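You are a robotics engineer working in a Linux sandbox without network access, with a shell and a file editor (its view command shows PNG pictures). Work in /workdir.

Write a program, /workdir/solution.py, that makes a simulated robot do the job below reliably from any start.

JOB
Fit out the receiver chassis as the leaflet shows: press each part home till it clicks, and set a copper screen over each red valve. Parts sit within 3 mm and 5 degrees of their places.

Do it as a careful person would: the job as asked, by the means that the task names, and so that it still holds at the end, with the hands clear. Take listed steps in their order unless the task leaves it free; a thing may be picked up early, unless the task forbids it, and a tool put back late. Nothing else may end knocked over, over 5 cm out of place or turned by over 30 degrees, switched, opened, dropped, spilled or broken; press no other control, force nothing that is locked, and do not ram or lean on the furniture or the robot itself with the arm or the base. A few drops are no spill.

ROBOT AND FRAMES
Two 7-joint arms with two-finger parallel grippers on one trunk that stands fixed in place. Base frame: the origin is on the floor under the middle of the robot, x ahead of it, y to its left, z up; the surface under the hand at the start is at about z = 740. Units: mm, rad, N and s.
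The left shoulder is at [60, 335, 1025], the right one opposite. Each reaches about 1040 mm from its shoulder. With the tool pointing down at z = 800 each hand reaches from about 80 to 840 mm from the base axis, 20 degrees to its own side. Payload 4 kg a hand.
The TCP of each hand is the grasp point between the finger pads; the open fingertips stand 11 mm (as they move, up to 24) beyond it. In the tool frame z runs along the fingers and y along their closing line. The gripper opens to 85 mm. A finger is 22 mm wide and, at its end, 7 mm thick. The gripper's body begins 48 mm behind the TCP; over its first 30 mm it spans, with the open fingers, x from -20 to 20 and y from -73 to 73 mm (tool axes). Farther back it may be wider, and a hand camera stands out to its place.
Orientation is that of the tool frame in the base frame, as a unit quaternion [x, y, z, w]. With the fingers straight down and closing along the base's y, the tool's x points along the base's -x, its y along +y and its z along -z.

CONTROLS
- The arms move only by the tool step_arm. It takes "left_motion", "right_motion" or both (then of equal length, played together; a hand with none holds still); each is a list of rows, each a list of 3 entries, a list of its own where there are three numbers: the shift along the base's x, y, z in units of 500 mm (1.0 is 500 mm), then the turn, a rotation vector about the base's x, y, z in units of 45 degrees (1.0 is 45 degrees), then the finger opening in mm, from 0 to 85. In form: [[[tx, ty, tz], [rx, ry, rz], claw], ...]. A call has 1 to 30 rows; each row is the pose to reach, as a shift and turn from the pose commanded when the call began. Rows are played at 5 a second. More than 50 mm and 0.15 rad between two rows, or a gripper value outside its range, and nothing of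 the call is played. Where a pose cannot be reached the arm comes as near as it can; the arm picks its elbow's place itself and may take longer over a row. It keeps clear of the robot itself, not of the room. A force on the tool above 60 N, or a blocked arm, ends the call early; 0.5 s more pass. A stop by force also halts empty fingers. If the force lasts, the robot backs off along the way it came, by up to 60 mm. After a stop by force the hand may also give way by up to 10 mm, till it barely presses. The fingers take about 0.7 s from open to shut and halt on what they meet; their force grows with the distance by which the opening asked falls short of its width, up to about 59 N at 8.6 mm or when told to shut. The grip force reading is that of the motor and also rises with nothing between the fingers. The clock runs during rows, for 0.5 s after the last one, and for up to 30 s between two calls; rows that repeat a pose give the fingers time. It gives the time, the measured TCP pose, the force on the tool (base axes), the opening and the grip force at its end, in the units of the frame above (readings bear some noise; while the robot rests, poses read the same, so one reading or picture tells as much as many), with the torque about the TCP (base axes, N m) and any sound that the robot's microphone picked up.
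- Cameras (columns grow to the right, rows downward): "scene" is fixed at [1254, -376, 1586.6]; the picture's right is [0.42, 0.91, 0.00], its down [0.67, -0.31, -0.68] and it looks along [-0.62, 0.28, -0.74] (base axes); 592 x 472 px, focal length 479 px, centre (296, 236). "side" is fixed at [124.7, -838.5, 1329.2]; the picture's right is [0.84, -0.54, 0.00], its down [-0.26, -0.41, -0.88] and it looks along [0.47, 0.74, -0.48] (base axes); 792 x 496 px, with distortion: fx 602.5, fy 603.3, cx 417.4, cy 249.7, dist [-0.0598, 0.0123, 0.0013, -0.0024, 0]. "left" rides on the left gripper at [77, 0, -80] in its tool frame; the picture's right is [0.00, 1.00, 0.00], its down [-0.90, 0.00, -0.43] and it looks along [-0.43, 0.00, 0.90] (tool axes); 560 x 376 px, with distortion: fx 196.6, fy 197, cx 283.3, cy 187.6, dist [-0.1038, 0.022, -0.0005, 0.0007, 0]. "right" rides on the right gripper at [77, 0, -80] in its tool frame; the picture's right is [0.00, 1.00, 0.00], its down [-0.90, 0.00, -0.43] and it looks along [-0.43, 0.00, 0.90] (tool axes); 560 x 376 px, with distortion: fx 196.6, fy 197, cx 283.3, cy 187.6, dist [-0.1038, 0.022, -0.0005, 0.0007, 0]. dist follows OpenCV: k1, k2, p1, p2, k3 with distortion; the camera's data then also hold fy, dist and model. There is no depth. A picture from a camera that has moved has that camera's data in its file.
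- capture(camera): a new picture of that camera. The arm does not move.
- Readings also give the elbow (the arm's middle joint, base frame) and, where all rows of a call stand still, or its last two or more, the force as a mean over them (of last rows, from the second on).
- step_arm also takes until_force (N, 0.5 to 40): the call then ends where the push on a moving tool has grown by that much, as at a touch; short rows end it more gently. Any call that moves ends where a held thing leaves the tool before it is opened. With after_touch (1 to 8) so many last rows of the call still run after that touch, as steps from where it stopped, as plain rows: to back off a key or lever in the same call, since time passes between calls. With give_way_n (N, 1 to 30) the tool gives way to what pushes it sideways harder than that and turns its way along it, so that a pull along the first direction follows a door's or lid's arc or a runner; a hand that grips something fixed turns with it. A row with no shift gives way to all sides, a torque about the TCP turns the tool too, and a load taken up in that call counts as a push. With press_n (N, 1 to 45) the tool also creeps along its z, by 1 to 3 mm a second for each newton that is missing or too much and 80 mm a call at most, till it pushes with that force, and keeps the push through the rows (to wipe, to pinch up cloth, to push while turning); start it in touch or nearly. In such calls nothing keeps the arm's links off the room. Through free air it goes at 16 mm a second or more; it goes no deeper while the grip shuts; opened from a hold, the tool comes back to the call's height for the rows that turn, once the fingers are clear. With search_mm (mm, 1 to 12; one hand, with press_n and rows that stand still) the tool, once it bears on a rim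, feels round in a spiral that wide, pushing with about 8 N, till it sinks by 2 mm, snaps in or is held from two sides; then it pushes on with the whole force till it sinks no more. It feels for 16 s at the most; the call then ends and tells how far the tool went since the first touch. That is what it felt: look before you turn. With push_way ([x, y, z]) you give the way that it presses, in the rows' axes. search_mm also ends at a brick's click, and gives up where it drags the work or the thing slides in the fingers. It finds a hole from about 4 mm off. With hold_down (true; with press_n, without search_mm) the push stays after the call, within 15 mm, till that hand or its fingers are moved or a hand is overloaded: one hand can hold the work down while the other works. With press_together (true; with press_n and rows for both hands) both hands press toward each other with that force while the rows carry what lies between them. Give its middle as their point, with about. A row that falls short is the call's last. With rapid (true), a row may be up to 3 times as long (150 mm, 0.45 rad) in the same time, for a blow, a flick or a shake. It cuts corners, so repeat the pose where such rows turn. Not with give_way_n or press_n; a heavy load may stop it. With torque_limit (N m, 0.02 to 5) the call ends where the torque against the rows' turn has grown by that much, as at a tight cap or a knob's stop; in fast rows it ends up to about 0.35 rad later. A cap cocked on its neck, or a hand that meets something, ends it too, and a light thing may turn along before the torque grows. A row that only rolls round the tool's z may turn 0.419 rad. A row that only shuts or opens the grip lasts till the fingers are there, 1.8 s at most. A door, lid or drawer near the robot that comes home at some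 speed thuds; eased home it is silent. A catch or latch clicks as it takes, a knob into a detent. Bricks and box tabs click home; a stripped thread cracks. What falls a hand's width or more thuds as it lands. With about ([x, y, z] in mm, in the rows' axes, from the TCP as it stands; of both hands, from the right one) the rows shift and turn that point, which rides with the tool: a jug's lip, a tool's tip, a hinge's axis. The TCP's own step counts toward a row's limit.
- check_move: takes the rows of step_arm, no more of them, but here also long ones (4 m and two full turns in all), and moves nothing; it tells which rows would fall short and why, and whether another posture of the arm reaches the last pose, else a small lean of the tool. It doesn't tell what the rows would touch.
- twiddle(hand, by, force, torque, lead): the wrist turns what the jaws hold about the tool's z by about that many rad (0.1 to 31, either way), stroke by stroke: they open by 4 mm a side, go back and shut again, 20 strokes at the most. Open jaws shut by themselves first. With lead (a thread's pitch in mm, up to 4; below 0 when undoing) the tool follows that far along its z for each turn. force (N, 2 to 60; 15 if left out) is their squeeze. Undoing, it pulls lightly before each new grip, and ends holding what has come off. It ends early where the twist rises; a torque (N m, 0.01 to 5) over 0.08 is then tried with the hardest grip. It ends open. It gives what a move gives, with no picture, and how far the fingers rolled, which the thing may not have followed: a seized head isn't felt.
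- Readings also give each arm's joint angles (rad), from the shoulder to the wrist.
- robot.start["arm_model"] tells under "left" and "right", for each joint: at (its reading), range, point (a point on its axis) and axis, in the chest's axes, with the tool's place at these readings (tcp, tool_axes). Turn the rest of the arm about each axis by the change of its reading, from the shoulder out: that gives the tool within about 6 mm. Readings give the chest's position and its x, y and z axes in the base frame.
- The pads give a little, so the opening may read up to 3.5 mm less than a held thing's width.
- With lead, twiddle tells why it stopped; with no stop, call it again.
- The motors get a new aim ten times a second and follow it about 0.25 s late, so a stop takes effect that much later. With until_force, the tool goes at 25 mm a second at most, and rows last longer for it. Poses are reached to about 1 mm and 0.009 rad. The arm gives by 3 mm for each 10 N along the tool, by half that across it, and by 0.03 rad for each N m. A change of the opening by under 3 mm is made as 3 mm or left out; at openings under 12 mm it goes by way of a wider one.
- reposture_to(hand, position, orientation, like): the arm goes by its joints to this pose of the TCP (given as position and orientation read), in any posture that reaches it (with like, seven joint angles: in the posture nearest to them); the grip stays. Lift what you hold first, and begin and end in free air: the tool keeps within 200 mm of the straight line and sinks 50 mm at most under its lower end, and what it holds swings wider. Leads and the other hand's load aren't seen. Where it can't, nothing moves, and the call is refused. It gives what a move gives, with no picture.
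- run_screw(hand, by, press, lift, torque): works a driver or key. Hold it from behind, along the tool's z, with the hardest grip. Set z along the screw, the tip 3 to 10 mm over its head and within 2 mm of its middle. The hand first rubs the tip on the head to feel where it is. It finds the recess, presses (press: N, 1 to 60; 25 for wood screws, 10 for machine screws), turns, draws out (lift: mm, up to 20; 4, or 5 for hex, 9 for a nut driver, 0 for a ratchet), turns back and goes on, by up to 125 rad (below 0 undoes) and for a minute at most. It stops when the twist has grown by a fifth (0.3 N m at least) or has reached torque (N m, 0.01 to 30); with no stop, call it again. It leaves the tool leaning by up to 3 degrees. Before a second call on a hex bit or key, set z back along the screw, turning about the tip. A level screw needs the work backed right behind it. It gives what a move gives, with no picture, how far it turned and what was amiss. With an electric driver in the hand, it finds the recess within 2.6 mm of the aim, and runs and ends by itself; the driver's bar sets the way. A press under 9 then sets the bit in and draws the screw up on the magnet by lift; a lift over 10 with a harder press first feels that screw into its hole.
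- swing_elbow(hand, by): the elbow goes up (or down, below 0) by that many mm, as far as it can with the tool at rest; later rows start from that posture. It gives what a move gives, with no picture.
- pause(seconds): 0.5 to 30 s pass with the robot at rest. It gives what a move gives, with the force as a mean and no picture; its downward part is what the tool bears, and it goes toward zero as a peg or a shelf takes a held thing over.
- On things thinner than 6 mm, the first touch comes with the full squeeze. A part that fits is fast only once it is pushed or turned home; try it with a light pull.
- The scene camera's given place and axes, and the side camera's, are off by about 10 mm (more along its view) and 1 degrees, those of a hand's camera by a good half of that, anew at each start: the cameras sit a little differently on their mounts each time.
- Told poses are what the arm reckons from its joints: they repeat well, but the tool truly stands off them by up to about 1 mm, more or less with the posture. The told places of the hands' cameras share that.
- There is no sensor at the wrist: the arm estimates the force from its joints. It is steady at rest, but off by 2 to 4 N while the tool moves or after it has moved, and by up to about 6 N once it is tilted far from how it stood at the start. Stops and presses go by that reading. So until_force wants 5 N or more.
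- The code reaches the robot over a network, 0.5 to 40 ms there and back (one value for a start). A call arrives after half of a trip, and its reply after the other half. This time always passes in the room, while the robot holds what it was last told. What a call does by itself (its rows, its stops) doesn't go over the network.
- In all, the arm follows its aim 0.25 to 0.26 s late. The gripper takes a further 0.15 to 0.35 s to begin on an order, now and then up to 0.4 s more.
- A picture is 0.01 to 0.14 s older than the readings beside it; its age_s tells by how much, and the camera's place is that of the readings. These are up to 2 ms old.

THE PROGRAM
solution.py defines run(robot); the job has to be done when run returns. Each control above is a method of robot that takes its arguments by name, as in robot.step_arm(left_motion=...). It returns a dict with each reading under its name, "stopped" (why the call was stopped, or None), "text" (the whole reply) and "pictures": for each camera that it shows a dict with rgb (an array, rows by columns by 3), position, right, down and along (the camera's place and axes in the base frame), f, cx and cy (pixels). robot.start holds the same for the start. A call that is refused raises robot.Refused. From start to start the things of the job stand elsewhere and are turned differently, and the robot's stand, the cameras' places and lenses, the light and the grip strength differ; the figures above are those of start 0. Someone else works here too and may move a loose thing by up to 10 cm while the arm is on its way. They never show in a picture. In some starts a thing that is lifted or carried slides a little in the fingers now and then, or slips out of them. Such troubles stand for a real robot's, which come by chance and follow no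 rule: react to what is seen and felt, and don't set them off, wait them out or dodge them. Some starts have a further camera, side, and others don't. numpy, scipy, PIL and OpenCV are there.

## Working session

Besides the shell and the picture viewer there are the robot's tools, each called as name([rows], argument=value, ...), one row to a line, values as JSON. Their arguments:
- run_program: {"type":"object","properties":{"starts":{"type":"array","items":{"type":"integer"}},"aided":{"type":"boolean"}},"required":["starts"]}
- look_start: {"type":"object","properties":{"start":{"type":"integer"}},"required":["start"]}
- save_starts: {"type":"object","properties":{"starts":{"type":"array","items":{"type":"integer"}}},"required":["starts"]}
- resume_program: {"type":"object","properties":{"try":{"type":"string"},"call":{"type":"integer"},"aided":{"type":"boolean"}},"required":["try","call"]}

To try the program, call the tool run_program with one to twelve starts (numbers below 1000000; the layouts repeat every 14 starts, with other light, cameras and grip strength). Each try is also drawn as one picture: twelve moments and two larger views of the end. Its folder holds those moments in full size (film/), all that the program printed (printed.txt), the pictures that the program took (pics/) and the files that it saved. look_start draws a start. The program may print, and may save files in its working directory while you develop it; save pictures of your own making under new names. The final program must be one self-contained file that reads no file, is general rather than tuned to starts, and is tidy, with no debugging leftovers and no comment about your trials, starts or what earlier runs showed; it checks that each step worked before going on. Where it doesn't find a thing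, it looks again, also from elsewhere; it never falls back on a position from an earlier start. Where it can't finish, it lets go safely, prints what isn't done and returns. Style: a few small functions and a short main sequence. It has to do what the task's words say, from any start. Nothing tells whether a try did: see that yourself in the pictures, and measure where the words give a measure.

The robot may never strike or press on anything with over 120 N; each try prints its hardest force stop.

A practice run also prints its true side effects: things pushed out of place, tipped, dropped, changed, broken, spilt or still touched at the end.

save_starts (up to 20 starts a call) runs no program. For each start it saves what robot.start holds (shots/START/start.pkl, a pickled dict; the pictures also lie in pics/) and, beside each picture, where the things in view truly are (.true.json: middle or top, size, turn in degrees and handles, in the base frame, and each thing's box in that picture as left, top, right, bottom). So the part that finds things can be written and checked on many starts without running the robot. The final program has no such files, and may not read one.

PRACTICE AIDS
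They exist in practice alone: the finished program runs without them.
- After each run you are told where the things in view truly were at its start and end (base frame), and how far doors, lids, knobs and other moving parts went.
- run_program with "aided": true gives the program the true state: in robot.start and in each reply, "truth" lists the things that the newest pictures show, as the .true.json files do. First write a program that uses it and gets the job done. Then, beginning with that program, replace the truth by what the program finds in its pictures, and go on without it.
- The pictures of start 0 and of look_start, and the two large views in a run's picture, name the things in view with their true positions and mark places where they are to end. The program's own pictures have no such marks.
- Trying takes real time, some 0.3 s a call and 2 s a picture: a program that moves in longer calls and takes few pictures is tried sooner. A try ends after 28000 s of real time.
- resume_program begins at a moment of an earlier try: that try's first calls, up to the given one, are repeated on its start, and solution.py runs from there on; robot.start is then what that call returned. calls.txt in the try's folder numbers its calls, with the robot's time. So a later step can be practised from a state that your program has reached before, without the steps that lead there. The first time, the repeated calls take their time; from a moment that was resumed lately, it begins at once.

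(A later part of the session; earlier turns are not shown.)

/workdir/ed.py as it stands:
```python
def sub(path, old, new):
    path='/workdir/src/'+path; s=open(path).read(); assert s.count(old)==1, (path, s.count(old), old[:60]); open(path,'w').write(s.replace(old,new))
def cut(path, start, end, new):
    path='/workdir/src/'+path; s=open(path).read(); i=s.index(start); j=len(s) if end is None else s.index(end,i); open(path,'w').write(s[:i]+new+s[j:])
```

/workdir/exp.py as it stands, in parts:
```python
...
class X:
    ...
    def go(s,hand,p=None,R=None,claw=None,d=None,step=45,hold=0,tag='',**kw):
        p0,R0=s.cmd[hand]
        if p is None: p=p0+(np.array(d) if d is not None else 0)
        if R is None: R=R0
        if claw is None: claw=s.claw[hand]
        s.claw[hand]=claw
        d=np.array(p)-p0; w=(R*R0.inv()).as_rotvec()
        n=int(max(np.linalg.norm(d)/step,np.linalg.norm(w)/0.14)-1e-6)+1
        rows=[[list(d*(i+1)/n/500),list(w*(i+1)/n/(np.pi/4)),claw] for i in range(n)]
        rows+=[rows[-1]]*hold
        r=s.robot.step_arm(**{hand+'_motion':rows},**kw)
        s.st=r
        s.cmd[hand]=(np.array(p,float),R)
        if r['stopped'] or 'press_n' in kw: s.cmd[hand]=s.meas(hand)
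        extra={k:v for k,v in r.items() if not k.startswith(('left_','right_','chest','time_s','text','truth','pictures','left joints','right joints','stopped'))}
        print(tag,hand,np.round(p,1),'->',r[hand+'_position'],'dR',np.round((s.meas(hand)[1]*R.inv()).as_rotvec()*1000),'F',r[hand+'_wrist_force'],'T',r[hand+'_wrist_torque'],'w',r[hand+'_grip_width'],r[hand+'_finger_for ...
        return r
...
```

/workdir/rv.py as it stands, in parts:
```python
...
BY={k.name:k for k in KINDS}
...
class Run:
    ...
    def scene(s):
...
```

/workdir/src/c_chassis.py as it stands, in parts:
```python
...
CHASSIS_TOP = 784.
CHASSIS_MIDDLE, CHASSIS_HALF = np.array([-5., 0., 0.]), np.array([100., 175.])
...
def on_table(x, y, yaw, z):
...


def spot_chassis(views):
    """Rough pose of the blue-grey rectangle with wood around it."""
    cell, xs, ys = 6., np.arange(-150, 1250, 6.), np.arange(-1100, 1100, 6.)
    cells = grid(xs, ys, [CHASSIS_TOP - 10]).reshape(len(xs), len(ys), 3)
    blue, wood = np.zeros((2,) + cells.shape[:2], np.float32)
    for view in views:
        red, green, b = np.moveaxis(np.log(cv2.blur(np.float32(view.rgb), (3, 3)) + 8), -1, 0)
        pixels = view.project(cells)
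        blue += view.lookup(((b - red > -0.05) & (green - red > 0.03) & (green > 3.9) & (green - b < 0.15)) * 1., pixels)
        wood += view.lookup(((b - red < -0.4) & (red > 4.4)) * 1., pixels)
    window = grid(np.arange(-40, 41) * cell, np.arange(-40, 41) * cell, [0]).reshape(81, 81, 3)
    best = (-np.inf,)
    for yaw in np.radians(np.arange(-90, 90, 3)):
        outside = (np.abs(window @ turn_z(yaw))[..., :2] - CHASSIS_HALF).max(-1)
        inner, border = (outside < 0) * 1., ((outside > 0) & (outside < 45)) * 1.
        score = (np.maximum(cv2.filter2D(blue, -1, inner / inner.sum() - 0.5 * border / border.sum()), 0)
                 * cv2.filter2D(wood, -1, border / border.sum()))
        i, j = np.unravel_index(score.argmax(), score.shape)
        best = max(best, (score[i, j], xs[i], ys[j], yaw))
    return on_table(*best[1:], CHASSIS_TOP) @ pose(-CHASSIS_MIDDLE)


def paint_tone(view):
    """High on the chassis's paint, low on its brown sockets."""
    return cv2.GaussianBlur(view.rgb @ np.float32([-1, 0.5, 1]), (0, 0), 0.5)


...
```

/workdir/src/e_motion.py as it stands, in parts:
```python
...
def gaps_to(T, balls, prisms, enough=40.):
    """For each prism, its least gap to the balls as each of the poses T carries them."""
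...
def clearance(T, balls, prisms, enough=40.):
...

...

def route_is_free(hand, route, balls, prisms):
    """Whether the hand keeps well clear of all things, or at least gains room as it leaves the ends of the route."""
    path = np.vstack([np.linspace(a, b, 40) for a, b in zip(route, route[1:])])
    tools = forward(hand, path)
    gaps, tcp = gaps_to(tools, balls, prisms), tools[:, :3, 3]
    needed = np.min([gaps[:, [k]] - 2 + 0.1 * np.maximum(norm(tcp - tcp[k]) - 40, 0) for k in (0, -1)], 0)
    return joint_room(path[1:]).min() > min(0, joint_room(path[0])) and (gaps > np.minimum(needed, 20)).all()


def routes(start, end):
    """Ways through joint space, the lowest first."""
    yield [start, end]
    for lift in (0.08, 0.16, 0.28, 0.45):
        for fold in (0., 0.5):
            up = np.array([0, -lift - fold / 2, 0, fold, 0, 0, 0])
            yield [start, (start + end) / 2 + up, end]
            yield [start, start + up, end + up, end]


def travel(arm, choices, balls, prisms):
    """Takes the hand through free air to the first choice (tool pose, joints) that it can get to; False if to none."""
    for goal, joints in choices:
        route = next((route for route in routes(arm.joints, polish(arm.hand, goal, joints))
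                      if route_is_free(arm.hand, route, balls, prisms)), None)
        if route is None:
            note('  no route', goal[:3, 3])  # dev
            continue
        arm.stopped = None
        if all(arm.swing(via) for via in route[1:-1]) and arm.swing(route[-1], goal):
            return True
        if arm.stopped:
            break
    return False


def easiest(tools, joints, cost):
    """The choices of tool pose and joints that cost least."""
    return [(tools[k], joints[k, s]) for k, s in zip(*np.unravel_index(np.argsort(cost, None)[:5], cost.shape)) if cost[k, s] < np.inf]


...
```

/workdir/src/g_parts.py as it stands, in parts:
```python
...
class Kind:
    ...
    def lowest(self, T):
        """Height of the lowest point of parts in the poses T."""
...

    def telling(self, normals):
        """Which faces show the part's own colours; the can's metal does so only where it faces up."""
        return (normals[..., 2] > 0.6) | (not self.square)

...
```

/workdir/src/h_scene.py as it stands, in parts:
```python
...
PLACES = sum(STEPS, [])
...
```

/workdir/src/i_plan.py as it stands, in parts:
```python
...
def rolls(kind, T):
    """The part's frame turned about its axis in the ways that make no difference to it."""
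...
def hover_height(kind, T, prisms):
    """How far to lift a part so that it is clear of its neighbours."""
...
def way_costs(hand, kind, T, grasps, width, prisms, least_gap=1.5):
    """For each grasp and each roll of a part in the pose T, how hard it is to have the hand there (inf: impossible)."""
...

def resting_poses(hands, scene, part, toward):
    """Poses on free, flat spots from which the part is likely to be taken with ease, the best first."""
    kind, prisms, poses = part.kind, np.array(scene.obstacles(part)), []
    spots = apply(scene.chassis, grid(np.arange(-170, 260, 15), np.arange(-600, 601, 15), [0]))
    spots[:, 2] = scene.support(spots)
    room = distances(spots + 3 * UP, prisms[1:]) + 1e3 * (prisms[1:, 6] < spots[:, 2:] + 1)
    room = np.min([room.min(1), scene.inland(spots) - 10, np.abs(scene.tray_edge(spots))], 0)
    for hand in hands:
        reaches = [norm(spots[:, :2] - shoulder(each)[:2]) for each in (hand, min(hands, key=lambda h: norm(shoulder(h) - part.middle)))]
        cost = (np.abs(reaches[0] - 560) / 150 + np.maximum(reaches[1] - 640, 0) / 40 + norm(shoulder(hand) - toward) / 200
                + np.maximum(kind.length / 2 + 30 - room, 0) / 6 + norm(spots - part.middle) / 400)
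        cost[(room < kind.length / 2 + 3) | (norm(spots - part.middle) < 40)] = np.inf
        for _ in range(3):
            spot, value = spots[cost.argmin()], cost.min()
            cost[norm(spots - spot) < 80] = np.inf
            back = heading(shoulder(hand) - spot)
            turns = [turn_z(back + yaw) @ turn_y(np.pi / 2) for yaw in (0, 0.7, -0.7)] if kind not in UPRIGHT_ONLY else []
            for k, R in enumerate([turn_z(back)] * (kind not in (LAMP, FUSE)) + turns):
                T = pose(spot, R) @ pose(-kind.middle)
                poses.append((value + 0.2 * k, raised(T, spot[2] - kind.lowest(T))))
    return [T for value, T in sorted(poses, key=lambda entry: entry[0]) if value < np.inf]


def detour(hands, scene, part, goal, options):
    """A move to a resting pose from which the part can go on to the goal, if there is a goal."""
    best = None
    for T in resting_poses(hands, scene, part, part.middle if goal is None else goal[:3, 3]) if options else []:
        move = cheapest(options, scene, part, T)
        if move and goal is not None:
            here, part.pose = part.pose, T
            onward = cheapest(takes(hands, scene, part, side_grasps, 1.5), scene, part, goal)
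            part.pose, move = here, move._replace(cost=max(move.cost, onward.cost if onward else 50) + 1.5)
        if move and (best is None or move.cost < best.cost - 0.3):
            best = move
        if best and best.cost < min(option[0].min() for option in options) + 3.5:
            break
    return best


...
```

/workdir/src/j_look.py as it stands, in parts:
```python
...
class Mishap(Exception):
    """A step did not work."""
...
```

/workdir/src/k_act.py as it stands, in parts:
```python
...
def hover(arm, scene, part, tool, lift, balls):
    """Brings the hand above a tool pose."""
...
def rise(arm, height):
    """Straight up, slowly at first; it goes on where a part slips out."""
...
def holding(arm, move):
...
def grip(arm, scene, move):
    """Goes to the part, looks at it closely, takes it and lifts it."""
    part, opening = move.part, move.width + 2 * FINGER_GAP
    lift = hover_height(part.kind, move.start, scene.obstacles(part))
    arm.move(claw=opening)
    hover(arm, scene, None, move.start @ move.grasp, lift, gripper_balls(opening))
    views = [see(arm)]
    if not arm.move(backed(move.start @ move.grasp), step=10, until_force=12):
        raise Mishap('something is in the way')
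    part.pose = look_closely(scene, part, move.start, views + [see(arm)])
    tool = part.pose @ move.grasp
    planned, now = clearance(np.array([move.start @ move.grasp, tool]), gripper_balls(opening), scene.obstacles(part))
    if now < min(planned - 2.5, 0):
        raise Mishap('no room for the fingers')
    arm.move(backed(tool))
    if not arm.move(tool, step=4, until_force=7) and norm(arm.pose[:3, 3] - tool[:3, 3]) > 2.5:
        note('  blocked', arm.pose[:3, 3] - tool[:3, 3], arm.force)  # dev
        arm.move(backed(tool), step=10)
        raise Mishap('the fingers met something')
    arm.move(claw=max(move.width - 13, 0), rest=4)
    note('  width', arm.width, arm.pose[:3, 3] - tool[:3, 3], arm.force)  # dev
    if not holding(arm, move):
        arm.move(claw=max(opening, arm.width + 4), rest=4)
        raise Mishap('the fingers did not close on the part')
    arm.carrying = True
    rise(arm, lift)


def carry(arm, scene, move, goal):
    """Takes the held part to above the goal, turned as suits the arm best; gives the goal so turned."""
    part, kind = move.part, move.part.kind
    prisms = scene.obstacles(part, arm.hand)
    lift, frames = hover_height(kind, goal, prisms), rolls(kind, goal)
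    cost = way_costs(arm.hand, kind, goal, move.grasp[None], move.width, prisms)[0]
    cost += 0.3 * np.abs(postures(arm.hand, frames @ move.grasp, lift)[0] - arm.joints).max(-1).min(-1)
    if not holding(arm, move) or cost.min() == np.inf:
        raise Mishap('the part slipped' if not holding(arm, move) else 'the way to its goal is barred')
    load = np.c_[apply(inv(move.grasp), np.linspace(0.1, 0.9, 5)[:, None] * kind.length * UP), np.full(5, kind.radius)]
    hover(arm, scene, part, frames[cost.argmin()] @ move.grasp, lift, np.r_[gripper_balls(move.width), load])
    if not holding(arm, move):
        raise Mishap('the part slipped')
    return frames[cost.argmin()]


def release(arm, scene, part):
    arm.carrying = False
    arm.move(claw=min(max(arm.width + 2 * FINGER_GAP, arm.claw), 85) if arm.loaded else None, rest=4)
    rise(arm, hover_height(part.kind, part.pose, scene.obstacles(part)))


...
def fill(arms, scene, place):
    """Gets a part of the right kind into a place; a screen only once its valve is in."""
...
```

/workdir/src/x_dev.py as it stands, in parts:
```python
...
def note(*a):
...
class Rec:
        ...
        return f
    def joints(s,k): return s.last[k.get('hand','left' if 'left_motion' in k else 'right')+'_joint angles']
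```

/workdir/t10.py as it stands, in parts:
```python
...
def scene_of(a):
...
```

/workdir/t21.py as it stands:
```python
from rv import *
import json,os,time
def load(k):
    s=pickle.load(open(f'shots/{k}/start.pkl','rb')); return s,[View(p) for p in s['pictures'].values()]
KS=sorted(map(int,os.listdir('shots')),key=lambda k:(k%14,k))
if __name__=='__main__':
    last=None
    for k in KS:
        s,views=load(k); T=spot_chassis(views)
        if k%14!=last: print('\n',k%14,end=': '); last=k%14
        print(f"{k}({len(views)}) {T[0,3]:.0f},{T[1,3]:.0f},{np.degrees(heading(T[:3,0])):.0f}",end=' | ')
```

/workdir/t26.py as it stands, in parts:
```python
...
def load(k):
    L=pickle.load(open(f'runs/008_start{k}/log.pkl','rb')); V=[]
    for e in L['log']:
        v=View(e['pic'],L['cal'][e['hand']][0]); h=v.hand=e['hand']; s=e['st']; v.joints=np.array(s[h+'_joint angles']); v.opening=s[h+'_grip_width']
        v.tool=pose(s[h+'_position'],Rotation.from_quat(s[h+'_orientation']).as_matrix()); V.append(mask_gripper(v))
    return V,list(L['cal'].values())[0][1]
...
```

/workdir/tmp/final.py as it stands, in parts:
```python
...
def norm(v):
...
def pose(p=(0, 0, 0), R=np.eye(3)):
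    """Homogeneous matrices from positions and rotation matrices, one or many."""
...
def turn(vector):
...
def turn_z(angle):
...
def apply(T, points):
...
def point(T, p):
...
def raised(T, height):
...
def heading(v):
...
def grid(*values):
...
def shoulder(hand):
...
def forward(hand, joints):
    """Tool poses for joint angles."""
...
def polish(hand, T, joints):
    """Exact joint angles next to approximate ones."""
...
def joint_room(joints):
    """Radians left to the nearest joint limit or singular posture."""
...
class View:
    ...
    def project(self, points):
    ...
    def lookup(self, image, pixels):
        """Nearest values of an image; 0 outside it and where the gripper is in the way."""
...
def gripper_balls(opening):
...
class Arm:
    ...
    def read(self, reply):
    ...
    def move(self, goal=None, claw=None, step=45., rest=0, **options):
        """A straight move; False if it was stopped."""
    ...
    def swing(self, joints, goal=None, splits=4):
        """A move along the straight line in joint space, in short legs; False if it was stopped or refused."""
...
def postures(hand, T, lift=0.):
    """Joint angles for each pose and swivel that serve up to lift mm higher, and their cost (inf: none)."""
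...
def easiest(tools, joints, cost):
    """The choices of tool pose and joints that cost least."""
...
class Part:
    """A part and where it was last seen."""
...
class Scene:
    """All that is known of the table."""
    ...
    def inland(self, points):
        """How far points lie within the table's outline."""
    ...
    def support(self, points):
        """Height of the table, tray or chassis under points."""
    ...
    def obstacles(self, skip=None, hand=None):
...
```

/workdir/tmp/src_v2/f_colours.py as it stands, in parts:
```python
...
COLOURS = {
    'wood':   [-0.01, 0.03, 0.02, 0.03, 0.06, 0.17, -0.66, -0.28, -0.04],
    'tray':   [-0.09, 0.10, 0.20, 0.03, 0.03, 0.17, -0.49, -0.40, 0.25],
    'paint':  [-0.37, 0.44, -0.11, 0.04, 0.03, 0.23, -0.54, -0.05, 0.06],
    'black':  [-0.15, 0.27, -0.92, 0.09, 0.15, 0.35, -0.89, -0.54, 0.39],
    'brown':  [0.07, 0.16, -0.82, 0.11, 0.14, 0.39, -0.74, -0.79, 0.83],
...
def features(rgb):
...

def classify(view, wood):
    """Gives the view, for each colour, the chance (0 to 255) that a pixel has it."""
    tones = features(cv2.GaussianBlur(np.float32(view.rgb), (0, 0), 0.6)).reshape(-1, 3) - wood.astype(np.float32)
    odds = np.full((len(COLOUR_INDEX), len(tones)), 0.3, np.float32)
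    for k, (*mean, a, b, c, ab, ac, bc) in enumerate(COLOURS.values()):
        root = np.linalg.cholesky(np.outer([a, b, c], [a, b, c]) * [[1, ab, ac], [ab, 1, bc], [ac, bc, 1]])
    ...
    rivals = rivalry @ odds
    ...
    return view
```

View /workdir/tmp/a.png

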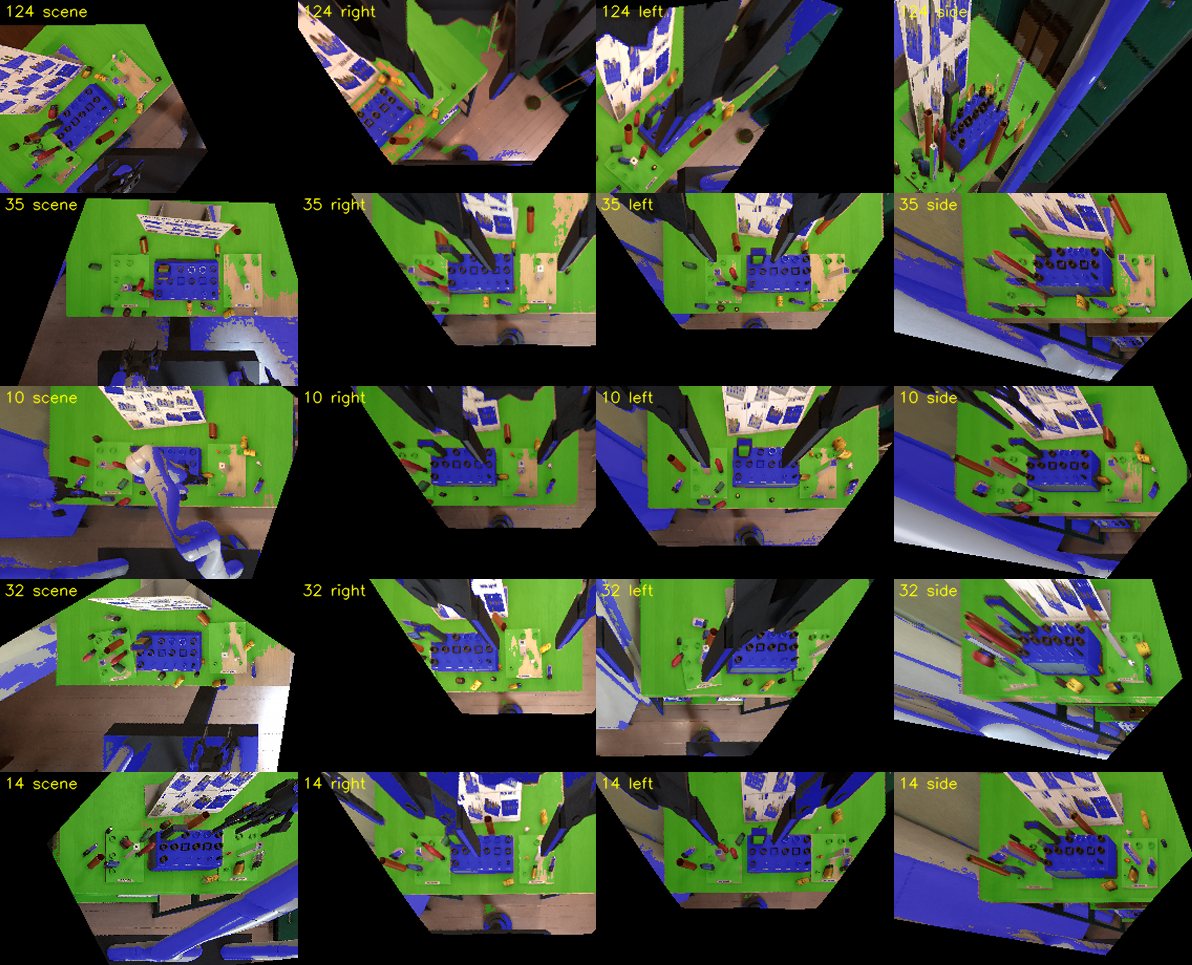

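```bash
cd /workdir; export OMP_NUM_THREADS=1 OPENBLAS_NUM_THREADS=1; cp -r src tmp/src_v3; python - <<'EOF'
from ed import *
cut('c_chassis.py','def spot_chassis','def paint_tone','')
sub('f_colours.py','''def classify(view, wood):''','''def spot_chassis(views):
    """Rough pose of the blue-grey rectangle with wood around it."""
    cell, xs, ys = 8., np.arange(-150, 1250, 8.), np.arange(-1100, 1100, 8.)
    cells = grid(xs, ys, [CHASSIS_TOP - 5]).reshape(len(xs), len(ys), 3)
    paint, wood = np.zeros((2,) + cells.shape[:2], np.float32)
    for view in views:
        tones = np.stack([view.lookup(tone, view.project(cells)) for tone in features(cv2.blur(np.float32(view.rgb), (3, 3))).T.swapaxes(1, 2)], -1)
        warmth = (tones[..., 0] - tones[..., 1]) * (tones[..., 2] > 4.2)
        off = tones - np.median(tones[warmth >= np.percentile(warmth[tones[..., 2] > 0], 88)], 0)
        paint += (norm(off[..., :2] - COLOURS['paint'][:2]) < 0.16) & (np.abs(off[..., 2] + 0.2) < 0.5)
        wood += (norm(off[..., :2] - COLOURS['tray'][:2]) < 0.17) & (np.abs(off[..., 2]) < 0.6)
    window = grid(np.arange(-32, 33) * cell, np.arange(-32, 33) * cell, [0]).reshape(65, 65, 3)
    best = (-np.inf,)
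    for yaw in np.radians(np.arange(-90, 90, 3)):
        outside = (np.abs(window @ turn_z(yaw))[..., :2] - CHASSIS_HALF).max(-1)
        inner, border = (outside < 0) * 1., ((outside > 0) & (outside < 45)) * 1.
        score = np.maximum(cv2.filter2D(paint - wood, -1, inner / inner.sum()), 0) * cv2.filter2D(wood, -1, border / border.sum())
        i, j = np.unravel_index(score.argmax(), score.shape)
        best = max(best, (score[i, j], xs[i], ys[j], yaw))
    return on_table(*best[1:], CHASSIS_TOP) @ pose(-CHASSIS_MIDDLE)


def classify(view, wood):''')
sub('f_colours.py','''        tones = np.stack([view.lookup(tone, view.project(cells)) for tone in features(cv2.blur(np.float32(view.rgb), (3, 3))).T.swapaxes(1, 2)], -1)
''','''        picture, pixels = features(cv2.blur(np.float32(view.rgb), (3, 3))), view.project(cells)
        tones = np.stack([view.lookup(picture[..., k], pixels) for k in range(3)], -1)
''')
EOF
cat > t24.py <<'EOF'
from t21 import *
TRUE={0:(642,-50),1:(642,100),2:(642,-50),3:(692,0),4:(692,50),5:(642,50),6:(642,50),7:(642,-50),8:(642,50),9:(642,-50),10:(642,50),11:(642,50),12:(425,560),13:(642,100)}
part=int(sys.argv[1])
for k in KS[part::2]:
    s,views=load(k); out=[]; names=list(s['pictures'])
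    for use in (names,[n for n in names if n!='side'],['left','right']):
        T=spot_chassis([v for n,v in zip(names,views) if n in use]); d=T[:2,3]-TRUE[k%14]; a=np.degrees(heading(T[:3,0]))-45*(k%14==12)
        out.append(f"{d[0]:.0f},{d[1]:.0f},{a:.0f}"+('!' if norm(d)>40 or abs(a)>9 else ''))
    print(k,' '.join(out),end=' | ')
EOF
(python t24.py 0 > tmp/o0 &) ; time python t24.py 1 > tmp/o1; sleep 8; cat tmp/o0; echo; cat tmp/o1
```

```text
0 -11,-10,0 -11,-10,0 -11,-2,3 | 28 -11,-1,6 -11,6,3 -11,6,3 | 15 -11,0,0 -11,-16,0 -11,-16,0 | 2 -19,-2,0 -19,6,3 -19,6,3 | 30 -11,-10,0 -3,-2,0 -11,6,0 | 17 -13,-12,0 -13,-12,0 -13,-12,0 | 4 -13,-6,3 -13,-6,3 -13,-6,3 | 32 -13,-22,0 -13,-22,0 -21,-22,0 | 5 -19,3,6 -19,3,6 -11,2,3 | 33 -3,-6,0 -3,-6,0 -3,-6,0 | 20 -11,-6,3 -11,-6,3 -11,-6,3 | 7 -11,6,3 -11,6,3 -11,14,0 | 35 -11,-10,3 -11,-2,3 -11,7,6 | 777777 -19,-10,0 -19,-18,0 -19,-2,3 | 22 -11,-6,0 -11,2,0 -11,2,0 | 9 -11,-10,0 -3,-10,0 -3,-2,0 | 37 -19,-2,3 -3,-10,0 -19,-2,3 | 24 -11,-6,0 -11,-6,0 -19,10,0 | 11 -11,-6,0 -19,2,0 -19,-6,0 | 12 -19,8,0 -19,8,0 -11,-0,0 | 40 29,-49,-3! -20,-0,3 -19,8,0 | 68 -3,-24,0 -4,-32,3 -11,7,-3 | 96 5,-32,0 -11,-17,-3 -11,-1,-3 | 138 -11,-8,0 -11,-8,0 -11,-0,0 | 166 -20,-0,3 -20,-0,3 -27,8,0 | 194 -11,-1,-3 -12,-0,3 -19,8,0 | 27 -11,-16,0 -11,-16,3 -11,-16,0 | 
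14 -11,-1,6 -11,-1,6 -19,-1,6 | 1 -19,8,0 -19,8,0 -11,8,0 | 29 -11,-16,0 -11,-8,0 -19,0,0 | 16 -11,-2,3 -11,-2,3 -11,-2,0 | 3 -13,-12,0 -13,-12,0 -13,-12,0 | 31 -13,4,0 -13,-4,3 -13,-4,0 | 18 -5,2,3 -5,2,3 -13,-6,3 | 50012 -21,2,0 -21,2,0 -29,-6,0 | 19 -19,-14,0 -19,-6,0 -19,2,0 | 6 -11,-5,6 -3,-6,3 -11,-5,6 | 34 -11,-6,3 -11,-5,6 -19,-6,3 | 21 -27,7,6 -19,6,3 -19,6,3 | 1001 -11,-10,0 -3,-10,0 -11,-2,3 | 8 -11,-6,0 -11,-6,0 -3,2,3 | 36 -11,-14,0 -11,-6,3 -11,-6,3 | 23 -3,-18,0 5,-18,0 -19,-10,0 | 10 -11,-6,0 -3,-6,0 -11,-6,0 | 38 -19,-14,0 -19,-14,0 -11,-14,0 | 25 -11,2,0 -11,-6,3 -11,2,3 | 26 4,-0,3 -3,-1,-3 -4,8,3 | 54 -19,-1,-3 -19,7,-3 -19,7,-3 | 82 -19,-0,0 -11,7,-3 -19,-0,0 | 124 13,-48,0! 21,-40,0! -27,16,0 | 152 -11,-8,0 -11,-16,0 -19,-1,-3 | 180 -12,-16,3 -11,-16,0 -19,-9,-3 | 13 -11,0,0 -3,0,0 -11,8,0 | 
real	2m6.177s
user	2m0.289s
sys	0m0.998s
```

```bash
cd /workdir
python - <<'EOF'
from ed import *
cut('e_motion.py','def route_is_free','def routes','''def route_is_free(hand, route, balls, prisms, margin=20):
    """Whether the hand keeps well clear of all things, or at least gains room as it leaves the ends of the route."""
    path = np.vstack([np.linspace(a, b, 40) for a, b in zip(route, route[1:])])
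    tools = forward(hand, path)
    gaps, tcp = gaps_to(tools, balls, prisms), tools[:, :3, 3]
    needed = np.min([gaps[:, [k]] - 2 + 0.1 * np.maximum(norm(tcp - tcp[k]) - 40, 0) for k in (0, -1)], 0)
    return joint_room(path[1:]).min() > min(0, joint_room(path[0])) and (gaps > np.minimum(needed, margin)).all()


''')
cut('e_motion.py','def travel(','def easiest','''def thinned(hand, path):
    """The stops of a joint path that are needed to keep the tool near it."""
    shortcut = forward(hand, np.linspace(path[0], path[-1], 100))[:, :3, 3]
    misses = norm(forward(hand, path)[:, None, :3, 3] - shortcut).min(1)
    k = misses.argmax()
    return [path[0], path[-1]] if misses[k] < 8 else thinned(hand, path[:k + 1])[:-1] + thinned(hand, path[k:])


def low_route(hand, start, end, inward, balls, prisms):
    """A way from above the start to above the end, first of all inward, and no higher than need be; None if there is none."""
    share, lifts = np.linspace(0, 1, 41)[:, None], np.arange(-80, 250, 5.)
    line = start + share * (end - start)
    tools = forward(hand, line)
    tcp = tools[:, :3, 3]
    tcp[:] = tcp[0] + share * (tcp[-1] - tcp[0]) + inward * (1 - share) * (1 - np.exp(-12 * share))
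    along = np.r_[0, np.cumsum(norm(np.diff(tcp[:, :2], axis=0)) + 2)]
    bottom = (apply(tools, balls[:, :3])[..., 2] - balls[:, 3]).min(1)
    clear = clearance(raised(tools[:, None], lifts), balls, prisms, 15.) > 14
    lift = np.maximum(lifts[clear.argmax(1)], np.minimum(TABLE + 45, bottom[0] + 0.6 * along) - bottom)
    lift[[0, -1]] = np.maximum(lift[[0, -1]], 0)
    height = (tcp[:, 2] + lift - 1.2 * np.maximum(np.abs(along - along[:, None]) - 10, 0)).max(1)
    tcp[:, 2] = np.minimum(np.maximum.accumulate(height), np.maximum.accumulate(height[::-1])[::-1])
    path = np.array([polish(hand, tool, joints) for tool, joints in zip(tools, line)])
    if clear.any(1).all() and norm(forward(hand, path)[:, :3, 3] - tcp).max() < 3 and np.abs(np.diff(path, axis=0)).max() < 0.5:
        route = thinned(hand, path)
        return route if route_is_free(hand, route, balls, prisms, 6) else None
    return None


def follow(arm, route, goal):
    """Goes along a route through joint space; False if that was stopped or refused."""
    arm.stopped = None
    return all(arm.swing(via) for via in route[1:-1]) and arm.swing(route[-1], goal)


def travel(arm, choices, balls, prisms):
    """Takes the hand through free air to the first choice (tool pose, joints) that it can get to; False if to none."""
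    for goal, joints in choices:
        route = next((route for route in routes(arm.joints, polish(arm.hand, goal, joints))
                      if route_is_free(arm.hand, route, balls, prisms)), None)
        note('  no route', goal[:3, 3]) if route is None else None  # dev
        if route and follow(arm, route, goal):
            return True
        if route and arm.stopped:
            break
    return False


''')
EOF
cat data.py | head -40; cat t8.py | head -40
```

```text
import sys; sys.path.insert(0,'/workdir/src')
from e_motion import *
import pickle,time,os,json,glob
from view import sheet
np.set_printoptions(suppress=True,precision=2,linewidth=200)
class Fake:
    def __init__(s,r): s.start=dict(r['st'],pictures={r['hand']:r['pic']})
    def capture(s,camera): return s.start
KS=[int(p.split('start')[1].split('/')[0]) for p in sorted(glob.glob('/workdir/runs/00[89]_start*/log.pkl'))]
def load(k):
    path=glob.glob(f'/workdir/runs/00[89]_start{k}/log.pkl')[0]; D=pickle.load(open(path,'rb'))
    V=[Arm(Fake(r),r['hand']).look() for r in D['log']]
    f=f'/workdir/tmp/cal_{k}.pkl'
    if not os.path.exists(f): pickle.dump(calibrate(V,list(D['cal'].values())[0][1]),open(f,'wb'))
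    cor,C,ok=pickle.load(open(f,'rb'))
    for v in V: v.pose=v.told@cor[v.hand]; mask_gripper(v)
    truth={}
    for r in D['log']:
        for t in r['truth']: truth[(t['name'],tuple(t['centre']))]=t
    return V,C,list(truth.values()),cor,ok,D
def mosaic(V,C,z,x=(-260,420),y=(-700,700),res=1.):
    xs,ys=np.arange(x[1],x[0],-res),np.arange(y[1],y[0],-res)
    P=apply(C,grid(xs,ys,[z-784])).reshape(len(xs),len(ys),3); best=np.full(P.shape[:2],1e9); out=np.zeros(P.shape,np.uint8)
    for v in V:
        uv=v.project(P).astype(np.float32); d=np.where(v.lookup(v.clear,uv)>0,norm(P-v.eye),1e9); m=d<best; best[m]=d[m]
        out[m]=np.clip(cv2.remap(v.rgb,uv[...,0],uv[...,1],cv2.INTER_LINEAR),0,255)[m]
    return out
if __name__=='__main__':
    for k in KS:
        t=time.time(); V,C,truth,cor,ok,D=load(k)
        print(k,C[:2,3],np.degrees(heading(C[:3,0])).round(2),ok,[np.r_[c[:3,3],Rotation.from_matrix(c[:3,:3]).as_rotvec()*100] for c in cor.values()],len(truth),round(time.time()-t,1))
    print(truth[0])
    sheet([mosaic(*load(k)[:2],744,res=1.6) for k in (100,102,105,107,110,111)],'tmp/a.png',2)
from t7 import *
from h_scene import *
ORDER=[RED,RED,GREEN,BLUE,CAPACITOR,CAPACITOR,GOLD,SCREEN,SCREEN,CAN,CAN,CLEAR,CLEAR,LARGE_KNOB,SMALL_KNOB,SMALL_KNOB,LAMP,FUSE]
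def one(k):
    V,C,truth=prep(k); t0=time.time(); S=Scene(C); S.chart(V); t1=time.time(); msg=''; R=[]
    for kind in ORDER:
        p=S.find(kind,V)
        if p is None: msg+=f' [no {kind.name}]'; continue
        S.parts.append(p)
        ts=[t for t in truth if NAMES.get(t['name'],t['name'])==kind.name]; e=np.zeros(3); dt=0
        if ts:
            t=min(ts,key=lambda t:norm(t['centre']-p.middle)); e=p.middle-t['centre']; tilt=np.degrees(np.arccos(p.pose[2,2])); dt=abs(tilt-t['tilt'])
            if kind in(SCREEN,CAPACITOR): dt=min(dt,abs(180-tilt-t['tilt']))
            if norm(e)>3.5 or dt>6: msg+=f' [{kind.name} {norm(e):.0f}mm {dt:.0f}deg q{p.fit:.2f}]'
        R.append((kind.name,p.pose,e,dt,p.fit,draw(S.best_views(V,p.corners,[p])[-1],kind,p.pose)))
    M=mosaic(V,C,744,res=2.); 
    def px(P): L=apply(inv(C),P); return np.c_[(700-L[:,1])/2,(420-L[:,0])/2].round().astype(np.int32)
    cv2.polylines(M,[px(np.c_[S.table[:,0],np.full(len(S.table),740)])],True,(0,255,0))
    for side,T in S.trays.items():
        cv2.polylines(M,[px(apply(T,np.array([[1,1,0],[1,-1,0],[-1,-1,0],[-1,1,0]])*[150,110,0]))],True,(255,0,0))
        for x,y,r in TRAY_RINGS[side]: cv2.circle(M,tuple(map(int,px(apply(T,[[x,y,0]]))[0])),r//2,(255,0,0))
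    if S.leaflet is not None: cv2.polylines(M,[px(apply(S.leaflet,[[0,210,0],[0,-210,0]]))],True,(255,0,255))
    print(k,f'{t1-t0:.0f}s {time.time()-t1:.0f}s',msg,flush=True)
    return k,R,M,(S.chassis,S.trays,S.leaflet,S.table)
if __name__=='__main__':
    from multiprocessing import Pool; import collections
    ks=[int(a) for a in sys.argv[1:]] or KS
    with Pool(2) as P: A=P.map(one,ks,1)
    pickle.dump(A,open('tmp/fits.pkl','wb'))
    sheet([a[2] for a in A[:12]],'tmp/b.png',3,labels=ks)
    E=collections.defaultdict(list)
    for a in A:
        for r in a[1]: E[r[0]].append(r)
    out=[]
    for n,l in E.items():
        e=np.array([[norm(r[2]),r[2][2],r[2]@r[1][:3,2],r[3],r[4]] for r in l]); print(f'{n:14s}',len(l),'err,z,axial,tilt,q',np.median(e,0),'minq',e[:,4].min().round(2))
        l.sort(key=lambda r:r[4]); out+=[r[5] for r in (l*9)[:6]+(l*2)[-2:]]
    sheet(out,'tmp/a.png',16,labels=['']*200)
```

```bash
cd /workdir; export OMP_NUM_THREADS=1 OPENBLAS_NUM_THREADS=1; python - <<'EOF'
from ed import *
cut('k_act.py','def carry(','def release','''def skim(arm, scene, part, choices, balls):
    """Carries a part low over the table and away from its edge, to above one of the choices; gives that one, or None."""
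    inward = scene.chassis[:3, 0] * np.clip(170 - scene.inland(arm.pose[:3, 3]), 0, 150)
    for tool, joints in choices:
        route = low_route(arm.hand, arm.joints, polish(arm.hand, raised(tool, 35), joints), inward, balls, scene.obstacles(part, arm.hand))
        if route:
            now, first, last = forward(arm.hand, np.array([arm.joints, route[0], route[-1]]))[:, 2, 3]
            note('  skim', len(route) - 1, first - now, last - tool[2, 3])  # dev
            if first < now + 2 or arm.move(raised(arm.aim, first - now), step=15):
                if follow(arm, route, raised(tool, last - tool[2, 3])):
                    return tool
            if arm.stopped:
                raise Mishap('the part slipped or met something')
    return None


def carry(arm, scene, move, goal):
    """Takes the held part to above the goal, turned as suits the arm best; gives the goal so turned."""
    part, kind = move.part, move.part.kind
    prisms = scene.obstacles(part, arm.hand)
    lift, tools = hover_height(kind, goal, prisms), rolls(kind, goal) @ move.grasp
    joints, cost = postures(arm.hand, tools, lift)
    cost = way_costs(arm.hand, kind, goal, move.grasp[None], move.width, prisms).T + cost - cost.min(1, keepdims=True, initial=99)
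    choices = easiest(tools, joints, cost + 0.4 * np.abs(joints - arm.joints).max(-1))
    if not (holding(arm, move) and choices):
        raise Mishap('the way to its goal is barred' if holding(arm, move) else 'the part slipped')
    balls = np.r_[gripper_balls(move.width), kind.balls(inv(move.grasp))]
    tool = skim(arm, scene, part, choices, balls)
    if tool is None:
        note('  HIGH ROUTE')  # dev
        tool = choices[0][0]
        rise(arm, hover_height(kind, arm.pose @ inv(move.grasp), prisms))
        hover(arm, scene, part, tool, lift, balls)
    if not holding(arm, move):
        raise Mishap('the part slipped')
    return tool @ inv(move.grasp)


''')
sub('k_act.py','''    arm.carrying = True
    rise(arm, lift)
''','''    arm.carrying = True
    arm.move(raised(arm.aim, 14), step=4)
''')
sub('g_parts.py','''    def telling(self''','''    def balls(self, T):
        """Rows of x, y, z and radius that together stand for the part in the pose T."""
        core = min(self.radius, self.length / 2)
        rows = np.r_[np.c_[self.hull, np.zeros(len(self.hull))], grid([0], [0], np.linspace(core, self.length - core, 4), [core])]
        return np.c_[apply(T, rows[:, :3]), rows[:, 3]]

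    def telling(self''')
sub('i_plan.py','''                + np.maximum(kind.length / 2 + 30 - room, 0) / 6 + norm(spots - part.middle) / 400)''',
'''                + np.maximum(kind.length / 2 + 30 - room, 0) / 6 + norm(spots - part.middle) / 400 + edge_cost(scene, spots))''')
sub('i_plan.py','''scene.inland(spots) - 10, np.abs''','''scene.inland(spots) - 35, np.abs''')
sub('i_plan.py','''def resting_poses(''','''def edge_cost(scene, spots):
    """A part that is dropped near the table's edge may roll off it."""
    return np.maximum(160 - scene.inland(spots), 0) / 30


def resting_poses(''')
sub('i_plan.py','''onward.cost if onward else 50) + 1.5)''','''onward.cost if onward else 50) + 1.5 + edge_cost(scene, T[:3, 3]) / 2)''')
EOF
cat > t25.py <<'EOF'
# kinematic dry run of the whole job on recorded scenes
from rv import *
import k_act,j_look,e_motion,x_dev,time
class Robot:
    Refused=KeyError
    def __init__(s): s.j={'left':np.array([-0.073,0.251,-0.62,1.466,0.145,1.47,2.595]),'right':np.array([-0.52,0.382,-1.255,1.518,0.363,1.503,2.403])}; s.w={'left':85,'right':85}; s.t=0; s.track=[]
    def reply(s):
        r={'stopped':None}
        for h,j in s.j.items():
            T=forward(h,j); r.update({h+'_position':T[:3,3],h+'_orientation':Rotation.from_matrix(T[:3,:3]).as_quat(),h+'_joint angles':j,h+'_wrist_force':np.zeros(3),h+'_grip_width':s.w[h]})
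        return r
    @property
    def start(s): return dict(s.reply(),pictures={h:dict(rgb=np.zeros((4,4,3)),position=point(forward(h,j),[77,0,-80]),along=forward(h,j)[:3,:3]@[-.43,0,.9],right=forward(h,j)[:3,1],f=1,cx=1,cy=1) for h,j in s.j.items()})
    def step_arm(s,**k):
        h='left' if 'left_motion' in k else 'right'; T0=forward(h,s.j[h])
        for sh,tw,c in k[h+'_motion']:
            s.j[h]=polish(h,pose(T0[:3,3]+500*np.array(sh),turn(np.array(tw)*np.pi/4)@T0[:3,:3]),s.j[h]); s.w[h]=c; s.t+=.2; s.track.append((s.t,forward(h,s.j[h])))
        s.t+=.55; return s.reply()
    def reposture_to(s,hand,position,orientation,like):
        e=polish(hand,pose(position,Rotation.from_quat(orientation).as_matrix()),np.array(like)); n=int(np.abs(e-s.j[hand]).max()/.337/.2)+1
        for T in forward(hand,np.linspace(s.j[hand],e,n+1)[1:]): s.t+=.2; s.track.append((s.t,T))
        s.j[hand]=e; s.t+=.55; return s.reply()
def one(name):
    S=Run(name).scene() if isinstance(name,str) else name[1]; R=Robot(); arms={h:Arm(R,h) for h in SIDE}; out=[]; log=[]
    for h,a in arms.items(): a.wood=0 if norm(shoulder(h)-S.chassis[:3,3])<900 else None
    k_act.see=lambda arm:None; k_act.look_closely=lambda s,p,T,v:T; k_act.holding=lambda a,m:a.carrying; k_act.inspect=lambda *a:None
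    def near(arms,scene,spot):
        for p in scene.parts: p.fit=.8
    k_act.look_near=near; k_act.look_everywhere=lambda *a:None
    def insert(arm,tool,place): arm.move(tool,step=10); arm.clicked=True; return True
    k_act.insert=insert; k_act.note=lambda *a:log.append(a); e_motion.note=k_act.note
    def carry2(arm,scene,move,goal):
        n,t,c=len(R.track),R.t,time.time(); g=carry(arm,scene,move,goal)
        P=np.array([T@inv(move.grasp) for _,T in R.track[n:]]); mid=P[:,:3,3]+P[:,:3,:3]@move.part.kind.middle
        d=scene.inland(mid); h=move.part.kind.lowest(P)-scene.support(mid)
        out.append((R.t-t,time.time()-c,h.mean(),h.max(),(np.clip((100-d)/60,0,2)*h/50).sum()*.2,scene.inland(g[:3,3]),d.min()-d[0],move.cost)); return g
    k_act.carry=carry2
    for place in PLACES: fill(arms,S,place)
    o=np.array(out); L=[a[0] for a in log]
    print(name if isinstance(name,str) else name[0],'moves',len(o),'high',L.count('  HIGH ROUTE'),'mishap',[str(a[1]) for a in log if 'MISHAP' in a[0]],'nomove',[a[1] for a in log if a[0]=='NO MOVE'],'legs',np.mean([a[1] for a in log if a[0]=='  skim'] or [0]).round(1),
      f't {o[:,0].mean():.1f} cpu {o[:,1].mean():.1f} h {o[:,2].mean():.0f} max {o[:,3].mean():.0f} edge {o[:,4].sum():.1f} rest {o[:,5].min():.0f} out {o[:,6].min():.0f} cost {np.sort(o[:,7])[-3:]}',flush=True)
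if __name__=='__main__':
    if 'old' in sys.argv: k_act.skim=lambda *a:None
    names=[d[5:] for d in sorted(glob.glob('runs/01[123]_*')) if 'start124' not in d][:int(sys.argv[1])]
    from multiprocessing import Pool
    with Pool(2) as P: P.map(one,names,1)
EOF
time python t25.py 4 old; time python t25.py 4
```

```text
< truncated: earlier output is in /tmp/bash_jobs.1000/792a390e3293/stdout >
een coil: the fingers did not close on the part
red valve: the fingers did not close on the part
red valve: the fingers did not close on the part
red valve: the fingers did not close on the part
red valve: the fingers did not close on the part
red valve: the fingers did not close on the part
red valve: the fingers did not close on the part
red valve: the fingers did not close on the part
red valve: the fingers did not close on the part
red valve: the fingers did not close on the part
red valve: the fingers did not close on the part
red valve: the fingers did not close on the part
red valve: the fingers did not close on the part
red valve: the fingers did not close on the part
red valve: the fingers did not close on the part
red valve: the fingers did not close on the part
red valve: the fingers did not close on the part
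gold valve: the fingers did not close on the part
gold valve: the fingers did not close on the part
gold valve: the fingers did not close on the part
gold valve: the fingers did not close on the part
gold valve: the fingers did not close on the part
gold valve: the fingers did not close on the part
gold valve: the fingers did not close on the part
gold valve: the fingers did not close on the part
clear valve: the fingers did not close on the part
clear valve: the fingers did not close on the part
clear valve: the fingers did not close on the part
clear valve: the fingers did not close on the part
clear valve: the fingers did not close on the part
clear valve: the fingers did not close on the part
clear valve: the fingers did not close on the part
clear valve: the fingers did not close on the part
clear valve: the fingers did not close on the part
clear valve: the fingers did not close on the part
clear valve: the fingers did not close on the part
clear valve: the fingers did not close on the part
clear valve: the fingers did not close on the part
clear valve: the fingers did not close on the part
clear valve: the fingers did not close on the part
clear valve: the fingers did not close on the part
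large knob: the fingers did not close on the part
large knob: the fingers did not close on the part
large knob: the fingers did not close on the part
large knob: the fingers did not close on the part
large knob: the fingers did not close on the part
large knob: the fingers did not close on the part
large knob: the fingers did not close on the part
large knob: the fingers did not close on the part
small knob: the fingers did not close on the part
small knob: the fingers did not close on the part
small knob: the fingers did not close on the part
small knob: the fingers did not close on the part
small knob: the fingers did not close on the part
small knob: the fingers did not close on the part
small knob: the fingers did not close on the part
small knob: the fingers did not close on the part
small knob: the fingers did not close on the part
small knob: the fingers did not close on the part
small knob: the fingers did not close on the part
small knob: the fingers did not close on the part
small knob: the fingers did not close on the part
small knob: the fingers did not close on the part
small knob: the fingers did not close on the part
small knob: the fingers did not close on the part
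fuse: the fingers did not close on the part
fuse: the fingers did not close on the part
fuse: the fingers did not close on the part
fuse: the fingers did not close on the part
fuse: the fingers did not close on the part
fuse: the fingers did not close on the part
fuse: the fingers did not close on the part
fuse: the fingers did not close on the part
lamp: the fingers did not close on the part
lamp: the fingers did not close on the part
lamp: the fingers did not close on the part
lamp: the fingers did not close on the part
lamp: the fingers did not close on the part
lamp: the fingers did not close on the part
lamp: the fingers did not close on the part
lamp: the fingers did not close on the part
capacitor: the fingers did not close on the part
Still running in the background as job /tmp/bash_jobs.1000/792a390e3293 (pid 8394).
```

```bash
cd /workdir; kill -- -$(cat /tmp/bash_jobs.1000/792a390e3293/pid) 2>/dev/null; sleep 1; pgrep -af t25.py; export OMP_NUM_THREADS=1 OPENBLAS_NUM_THREADS=1; grep -c "def skim" src/k_act.py; grep -c "def edge_cost" src/i_plan.py; sed -i 's/k_act.holding=lambda a,m:a.carrying;/k_act.holding=lambda a,m:a.claw<m.width; k_act.print=lambda *a:None;/' t25.py; sed -i "s/    for place in PLACES: fill(arms,S,place)/    Arm.loaded=property(lambda a:a.claw<a.held); Arm.held=0\n    def grip2(arm,scene,move): grip(arm,scene,move)\n    def release2(arm,scene,part): arm.move(claw=2*part.kind.radius+9); release(arm,scene,part)\n    k_act.release=release2\n    for place in PLACES: fill(arms,S,place)/" t25.py; time timeout 280 python t25.py 2 old 2>&1 | tail -8 | cut -c1-400
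```

```text
1
1
011_start113 moves 21 high 21 mishap [] nomove [] legs 0.0 t 9.7 cpu 0.1 h 74 max 120 edge 41.7 rest 157 out -360 cost [3.8 5.4 6.9]
011_start112 moves 23 high 23 mishap [] nomove [] legs 0.0 t 9.8 cpu 0.1 h 76 max 124 edge 32.7 rest 157 out -224 cost [5.5 5.9 7. ]
real	1m8.889s
user	1m53.794s
sys	0m2.219s
```

```bash
cd /workdir; export OMP_NUM_THREADS=1 OPENBLAS_NUM_THREADS=1; time timeout 500 python t25.py 8 2>&1 | tail -12 | cut -c1-300
```

```text
The above exception was the direct cause of the following exception:

Traceback (most recent call last):
  File "/workdir/t25.py", line 50, in <module>
    with Pool(2) as P: P.map(one,names,1)
                       ~~~~~^^^^^^^^^^^^^
FileNotFoundError: [Errno 2] No such file or directory: '/workdir/runs/011_start114/fits.pkl'
real	3m46.985s
user	6m43.079s
sys	0m3.312s
```

```bash
cd /workdir; export OMP_NUM_THREADS=1 OPENBLAS_NUM_THREADS=1; cat > mkscenes.py <<'EOF'
from rv import *
import os
out={}
for k,R,M,(C,tr,lf,tb) in pickle.load(open('tmp/fits.pkl','rb')):
    out[str(k)]=(C,tr,lf,tb,[(r[0],r[1]) for r in R])
for d in sorted(glob.glob('runs/0[1-9]*')):
    if os.path.exists(d+'/fits.pkl'):
        f=pickle.load(open(d+'/fits.pkl','rb'))
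        if f['tag']=='scene' and 'parts' in f: out[d.split('start')[1]]=(f['T'],*f['scene'],f['parts'])
pickle.dump(out,open('tmp/scenes.pkl','wb')); print({k:len(v[4]) for k,v in out.items()})
EOF
python mkscenes.py; python - <<'EOF'
s=open('/workdir/t25.py').read()
s=s[:s.index("if __name__")]+'''def scene_of(k):
    C,tr,lf,tb,ps=pickle.load(open('tmp/scenes.pkl','rb'))[k]; S=Scene(C); S.trays,S.leaflet,S.table=tr,lf,tb; S.parts=[Part(BY[n],T) for n,T in ps]; return k,S
if __name__=='__main__':
    if 'old' in sys.argv: k_act.skim=lambda *a:None
    from multiprocessing import Pool
    with Pool(2) as P: P.map(one,[scene_of(k) for k in sys.argv[1].split(',')],1)
'''
open('/workdir/t25.py','w').write(s)
EOF
time timeout 500 python t25.py 112,113,110,123,122,125 2>&1 | tail -12 | cut -c1-300
```

```text
{'100': 18, '101': 18, '102': 18, '103': 17, '104': 18, '105': 18, '106': 18, '107': 18, '108': 18, '109': 18, '110': 18, '111': 18, '112': 18, '113': 18, '115': 18, '116': 18, '117': 18, '118': 18, '119': 17, '120': 18, '121': 18, '122': 18, '123': 18, '125': 18}
The above exception was the direct cause of the following exception:

Traceback (most recent call last):
  File "/workdir/t25.py", line 51, in <module>
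    with Pool(2) as P: P.map(one,[scene_of(k) for k in sys.argv[1].split(',')],1)
                       ~~~~~^^^^^^^^^^^^^^^^^^^^^^^^^^^^^^^^^^^^^^^^^^^^^^^^^^^^^
IndexError: too many indices for array: array is 1-dimensional, but 2 were indexed
real	0m1.149s
user	0m1.574s
sys	0m0.087s
```

```bash
cd /workdir; export OMP_NUM_THREADS=1 OPENBLAS_NUM_THREADS=1; timeout 500 python t25.py 112 2>&1 | head -30 | cut -c1-200
```

```text
multiprocessing.pool.RemoteTraceback: 
"""
Traceback (most recent call last):
  File "/workdir/t25.py", line 45, in one
    f't {o[:,0].mean():.1f} cpu {o[:,1].mean():.1f} h {o[:,2].mean():.0f} max {o[:,3].mean():.0f} edge {o[:,4].sum():.1f} rest {o[:,5].min():.0f} out {o[:,6].min():.0f} cost {np.sort(o[:,7])[-3:]}',fl
         ~^^^^^
IndexError: too many indices for array: array is 1-dimensional, but 2 were indexed
"""

The above exception was the direct cause of the following exception:

Traceback (most recent call last):
  File "/workdir/t25.py", line 51, in <module>
    with Pool(2) as P: P.map(one,[scene_of(k) for k in sys.argv[1].split(',')],1)
                       ~~~~~^^^^^^^^^^^^^^^^^^^^^^^^^^^^^^^^^^^^^^^^^^^^^^^^^^^^^
IndexError: too many indices for array: array is 1-dimensional, but 2 were indexed
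```

```bash
cd /workdir; export OMP_NUM_THREADS=1 OPENBLAS_NUM_THREADS=1; sed -i "s/P.map(one,\[scene_of(k) for k in sys.argv\[1\].split(',')\],1)/P.map(one,sys.argv[1].split(','),1)/; s/S=Run(name).scene() if isinstance(name,str) else name\[1\];/S=scene_of(name)[1];/" t25.py; time timeout 550 python t25.py 112,113,110,123,122,125 2>&1 | tail -12 | cut -c1-300
```

```text
113 moves 21 high 0 mishap [] nomove [] legs 5.6 t 9.8 cpu 0.7 h 51 max 87 edge 0.4 rest 157 out -182 cost [3.8 5.4 6.9]
112 moves 23 high 0 mishap [] nomove [] legs 5.3 t 9.7 cpu 0.7 h 54 max 86 edge 0.2 rest 157 out -184 cost [5.5 5.9 7. ]
110 moves 23 high 0 mishap [] nomove [] legs 5.1 t 9.8 cpu 0.6 h 55 max 86 edge 0.9 rest 110 out -154 cost [5.7 6.7 8.2]
123 moves 22 high 0 mishap [] nomove [] legs 6.1 t 10.5 cpu 0.7 h 60 max 93 edge 0.8 rest 129 out -202 cost [5.2 5.3 6.1]
122 moves 22 high 1 mishap [] nomove [] legs 5.1 t 8.6 cpu 0.7 h 55 max 91 edge 6.2 rest 157 out -127 cost [4.7 5.2 6.7]
125 moves 22 high 0 mishap [] nomove [] legs 5.1 t 8.8 cpu 0.6 h 55 max 84 edge 0.6 rest 157 out -131 cost [4.  5.5 7. ]
real	3m4.864s
user	5m45.208s
sys	0m2.402s
```

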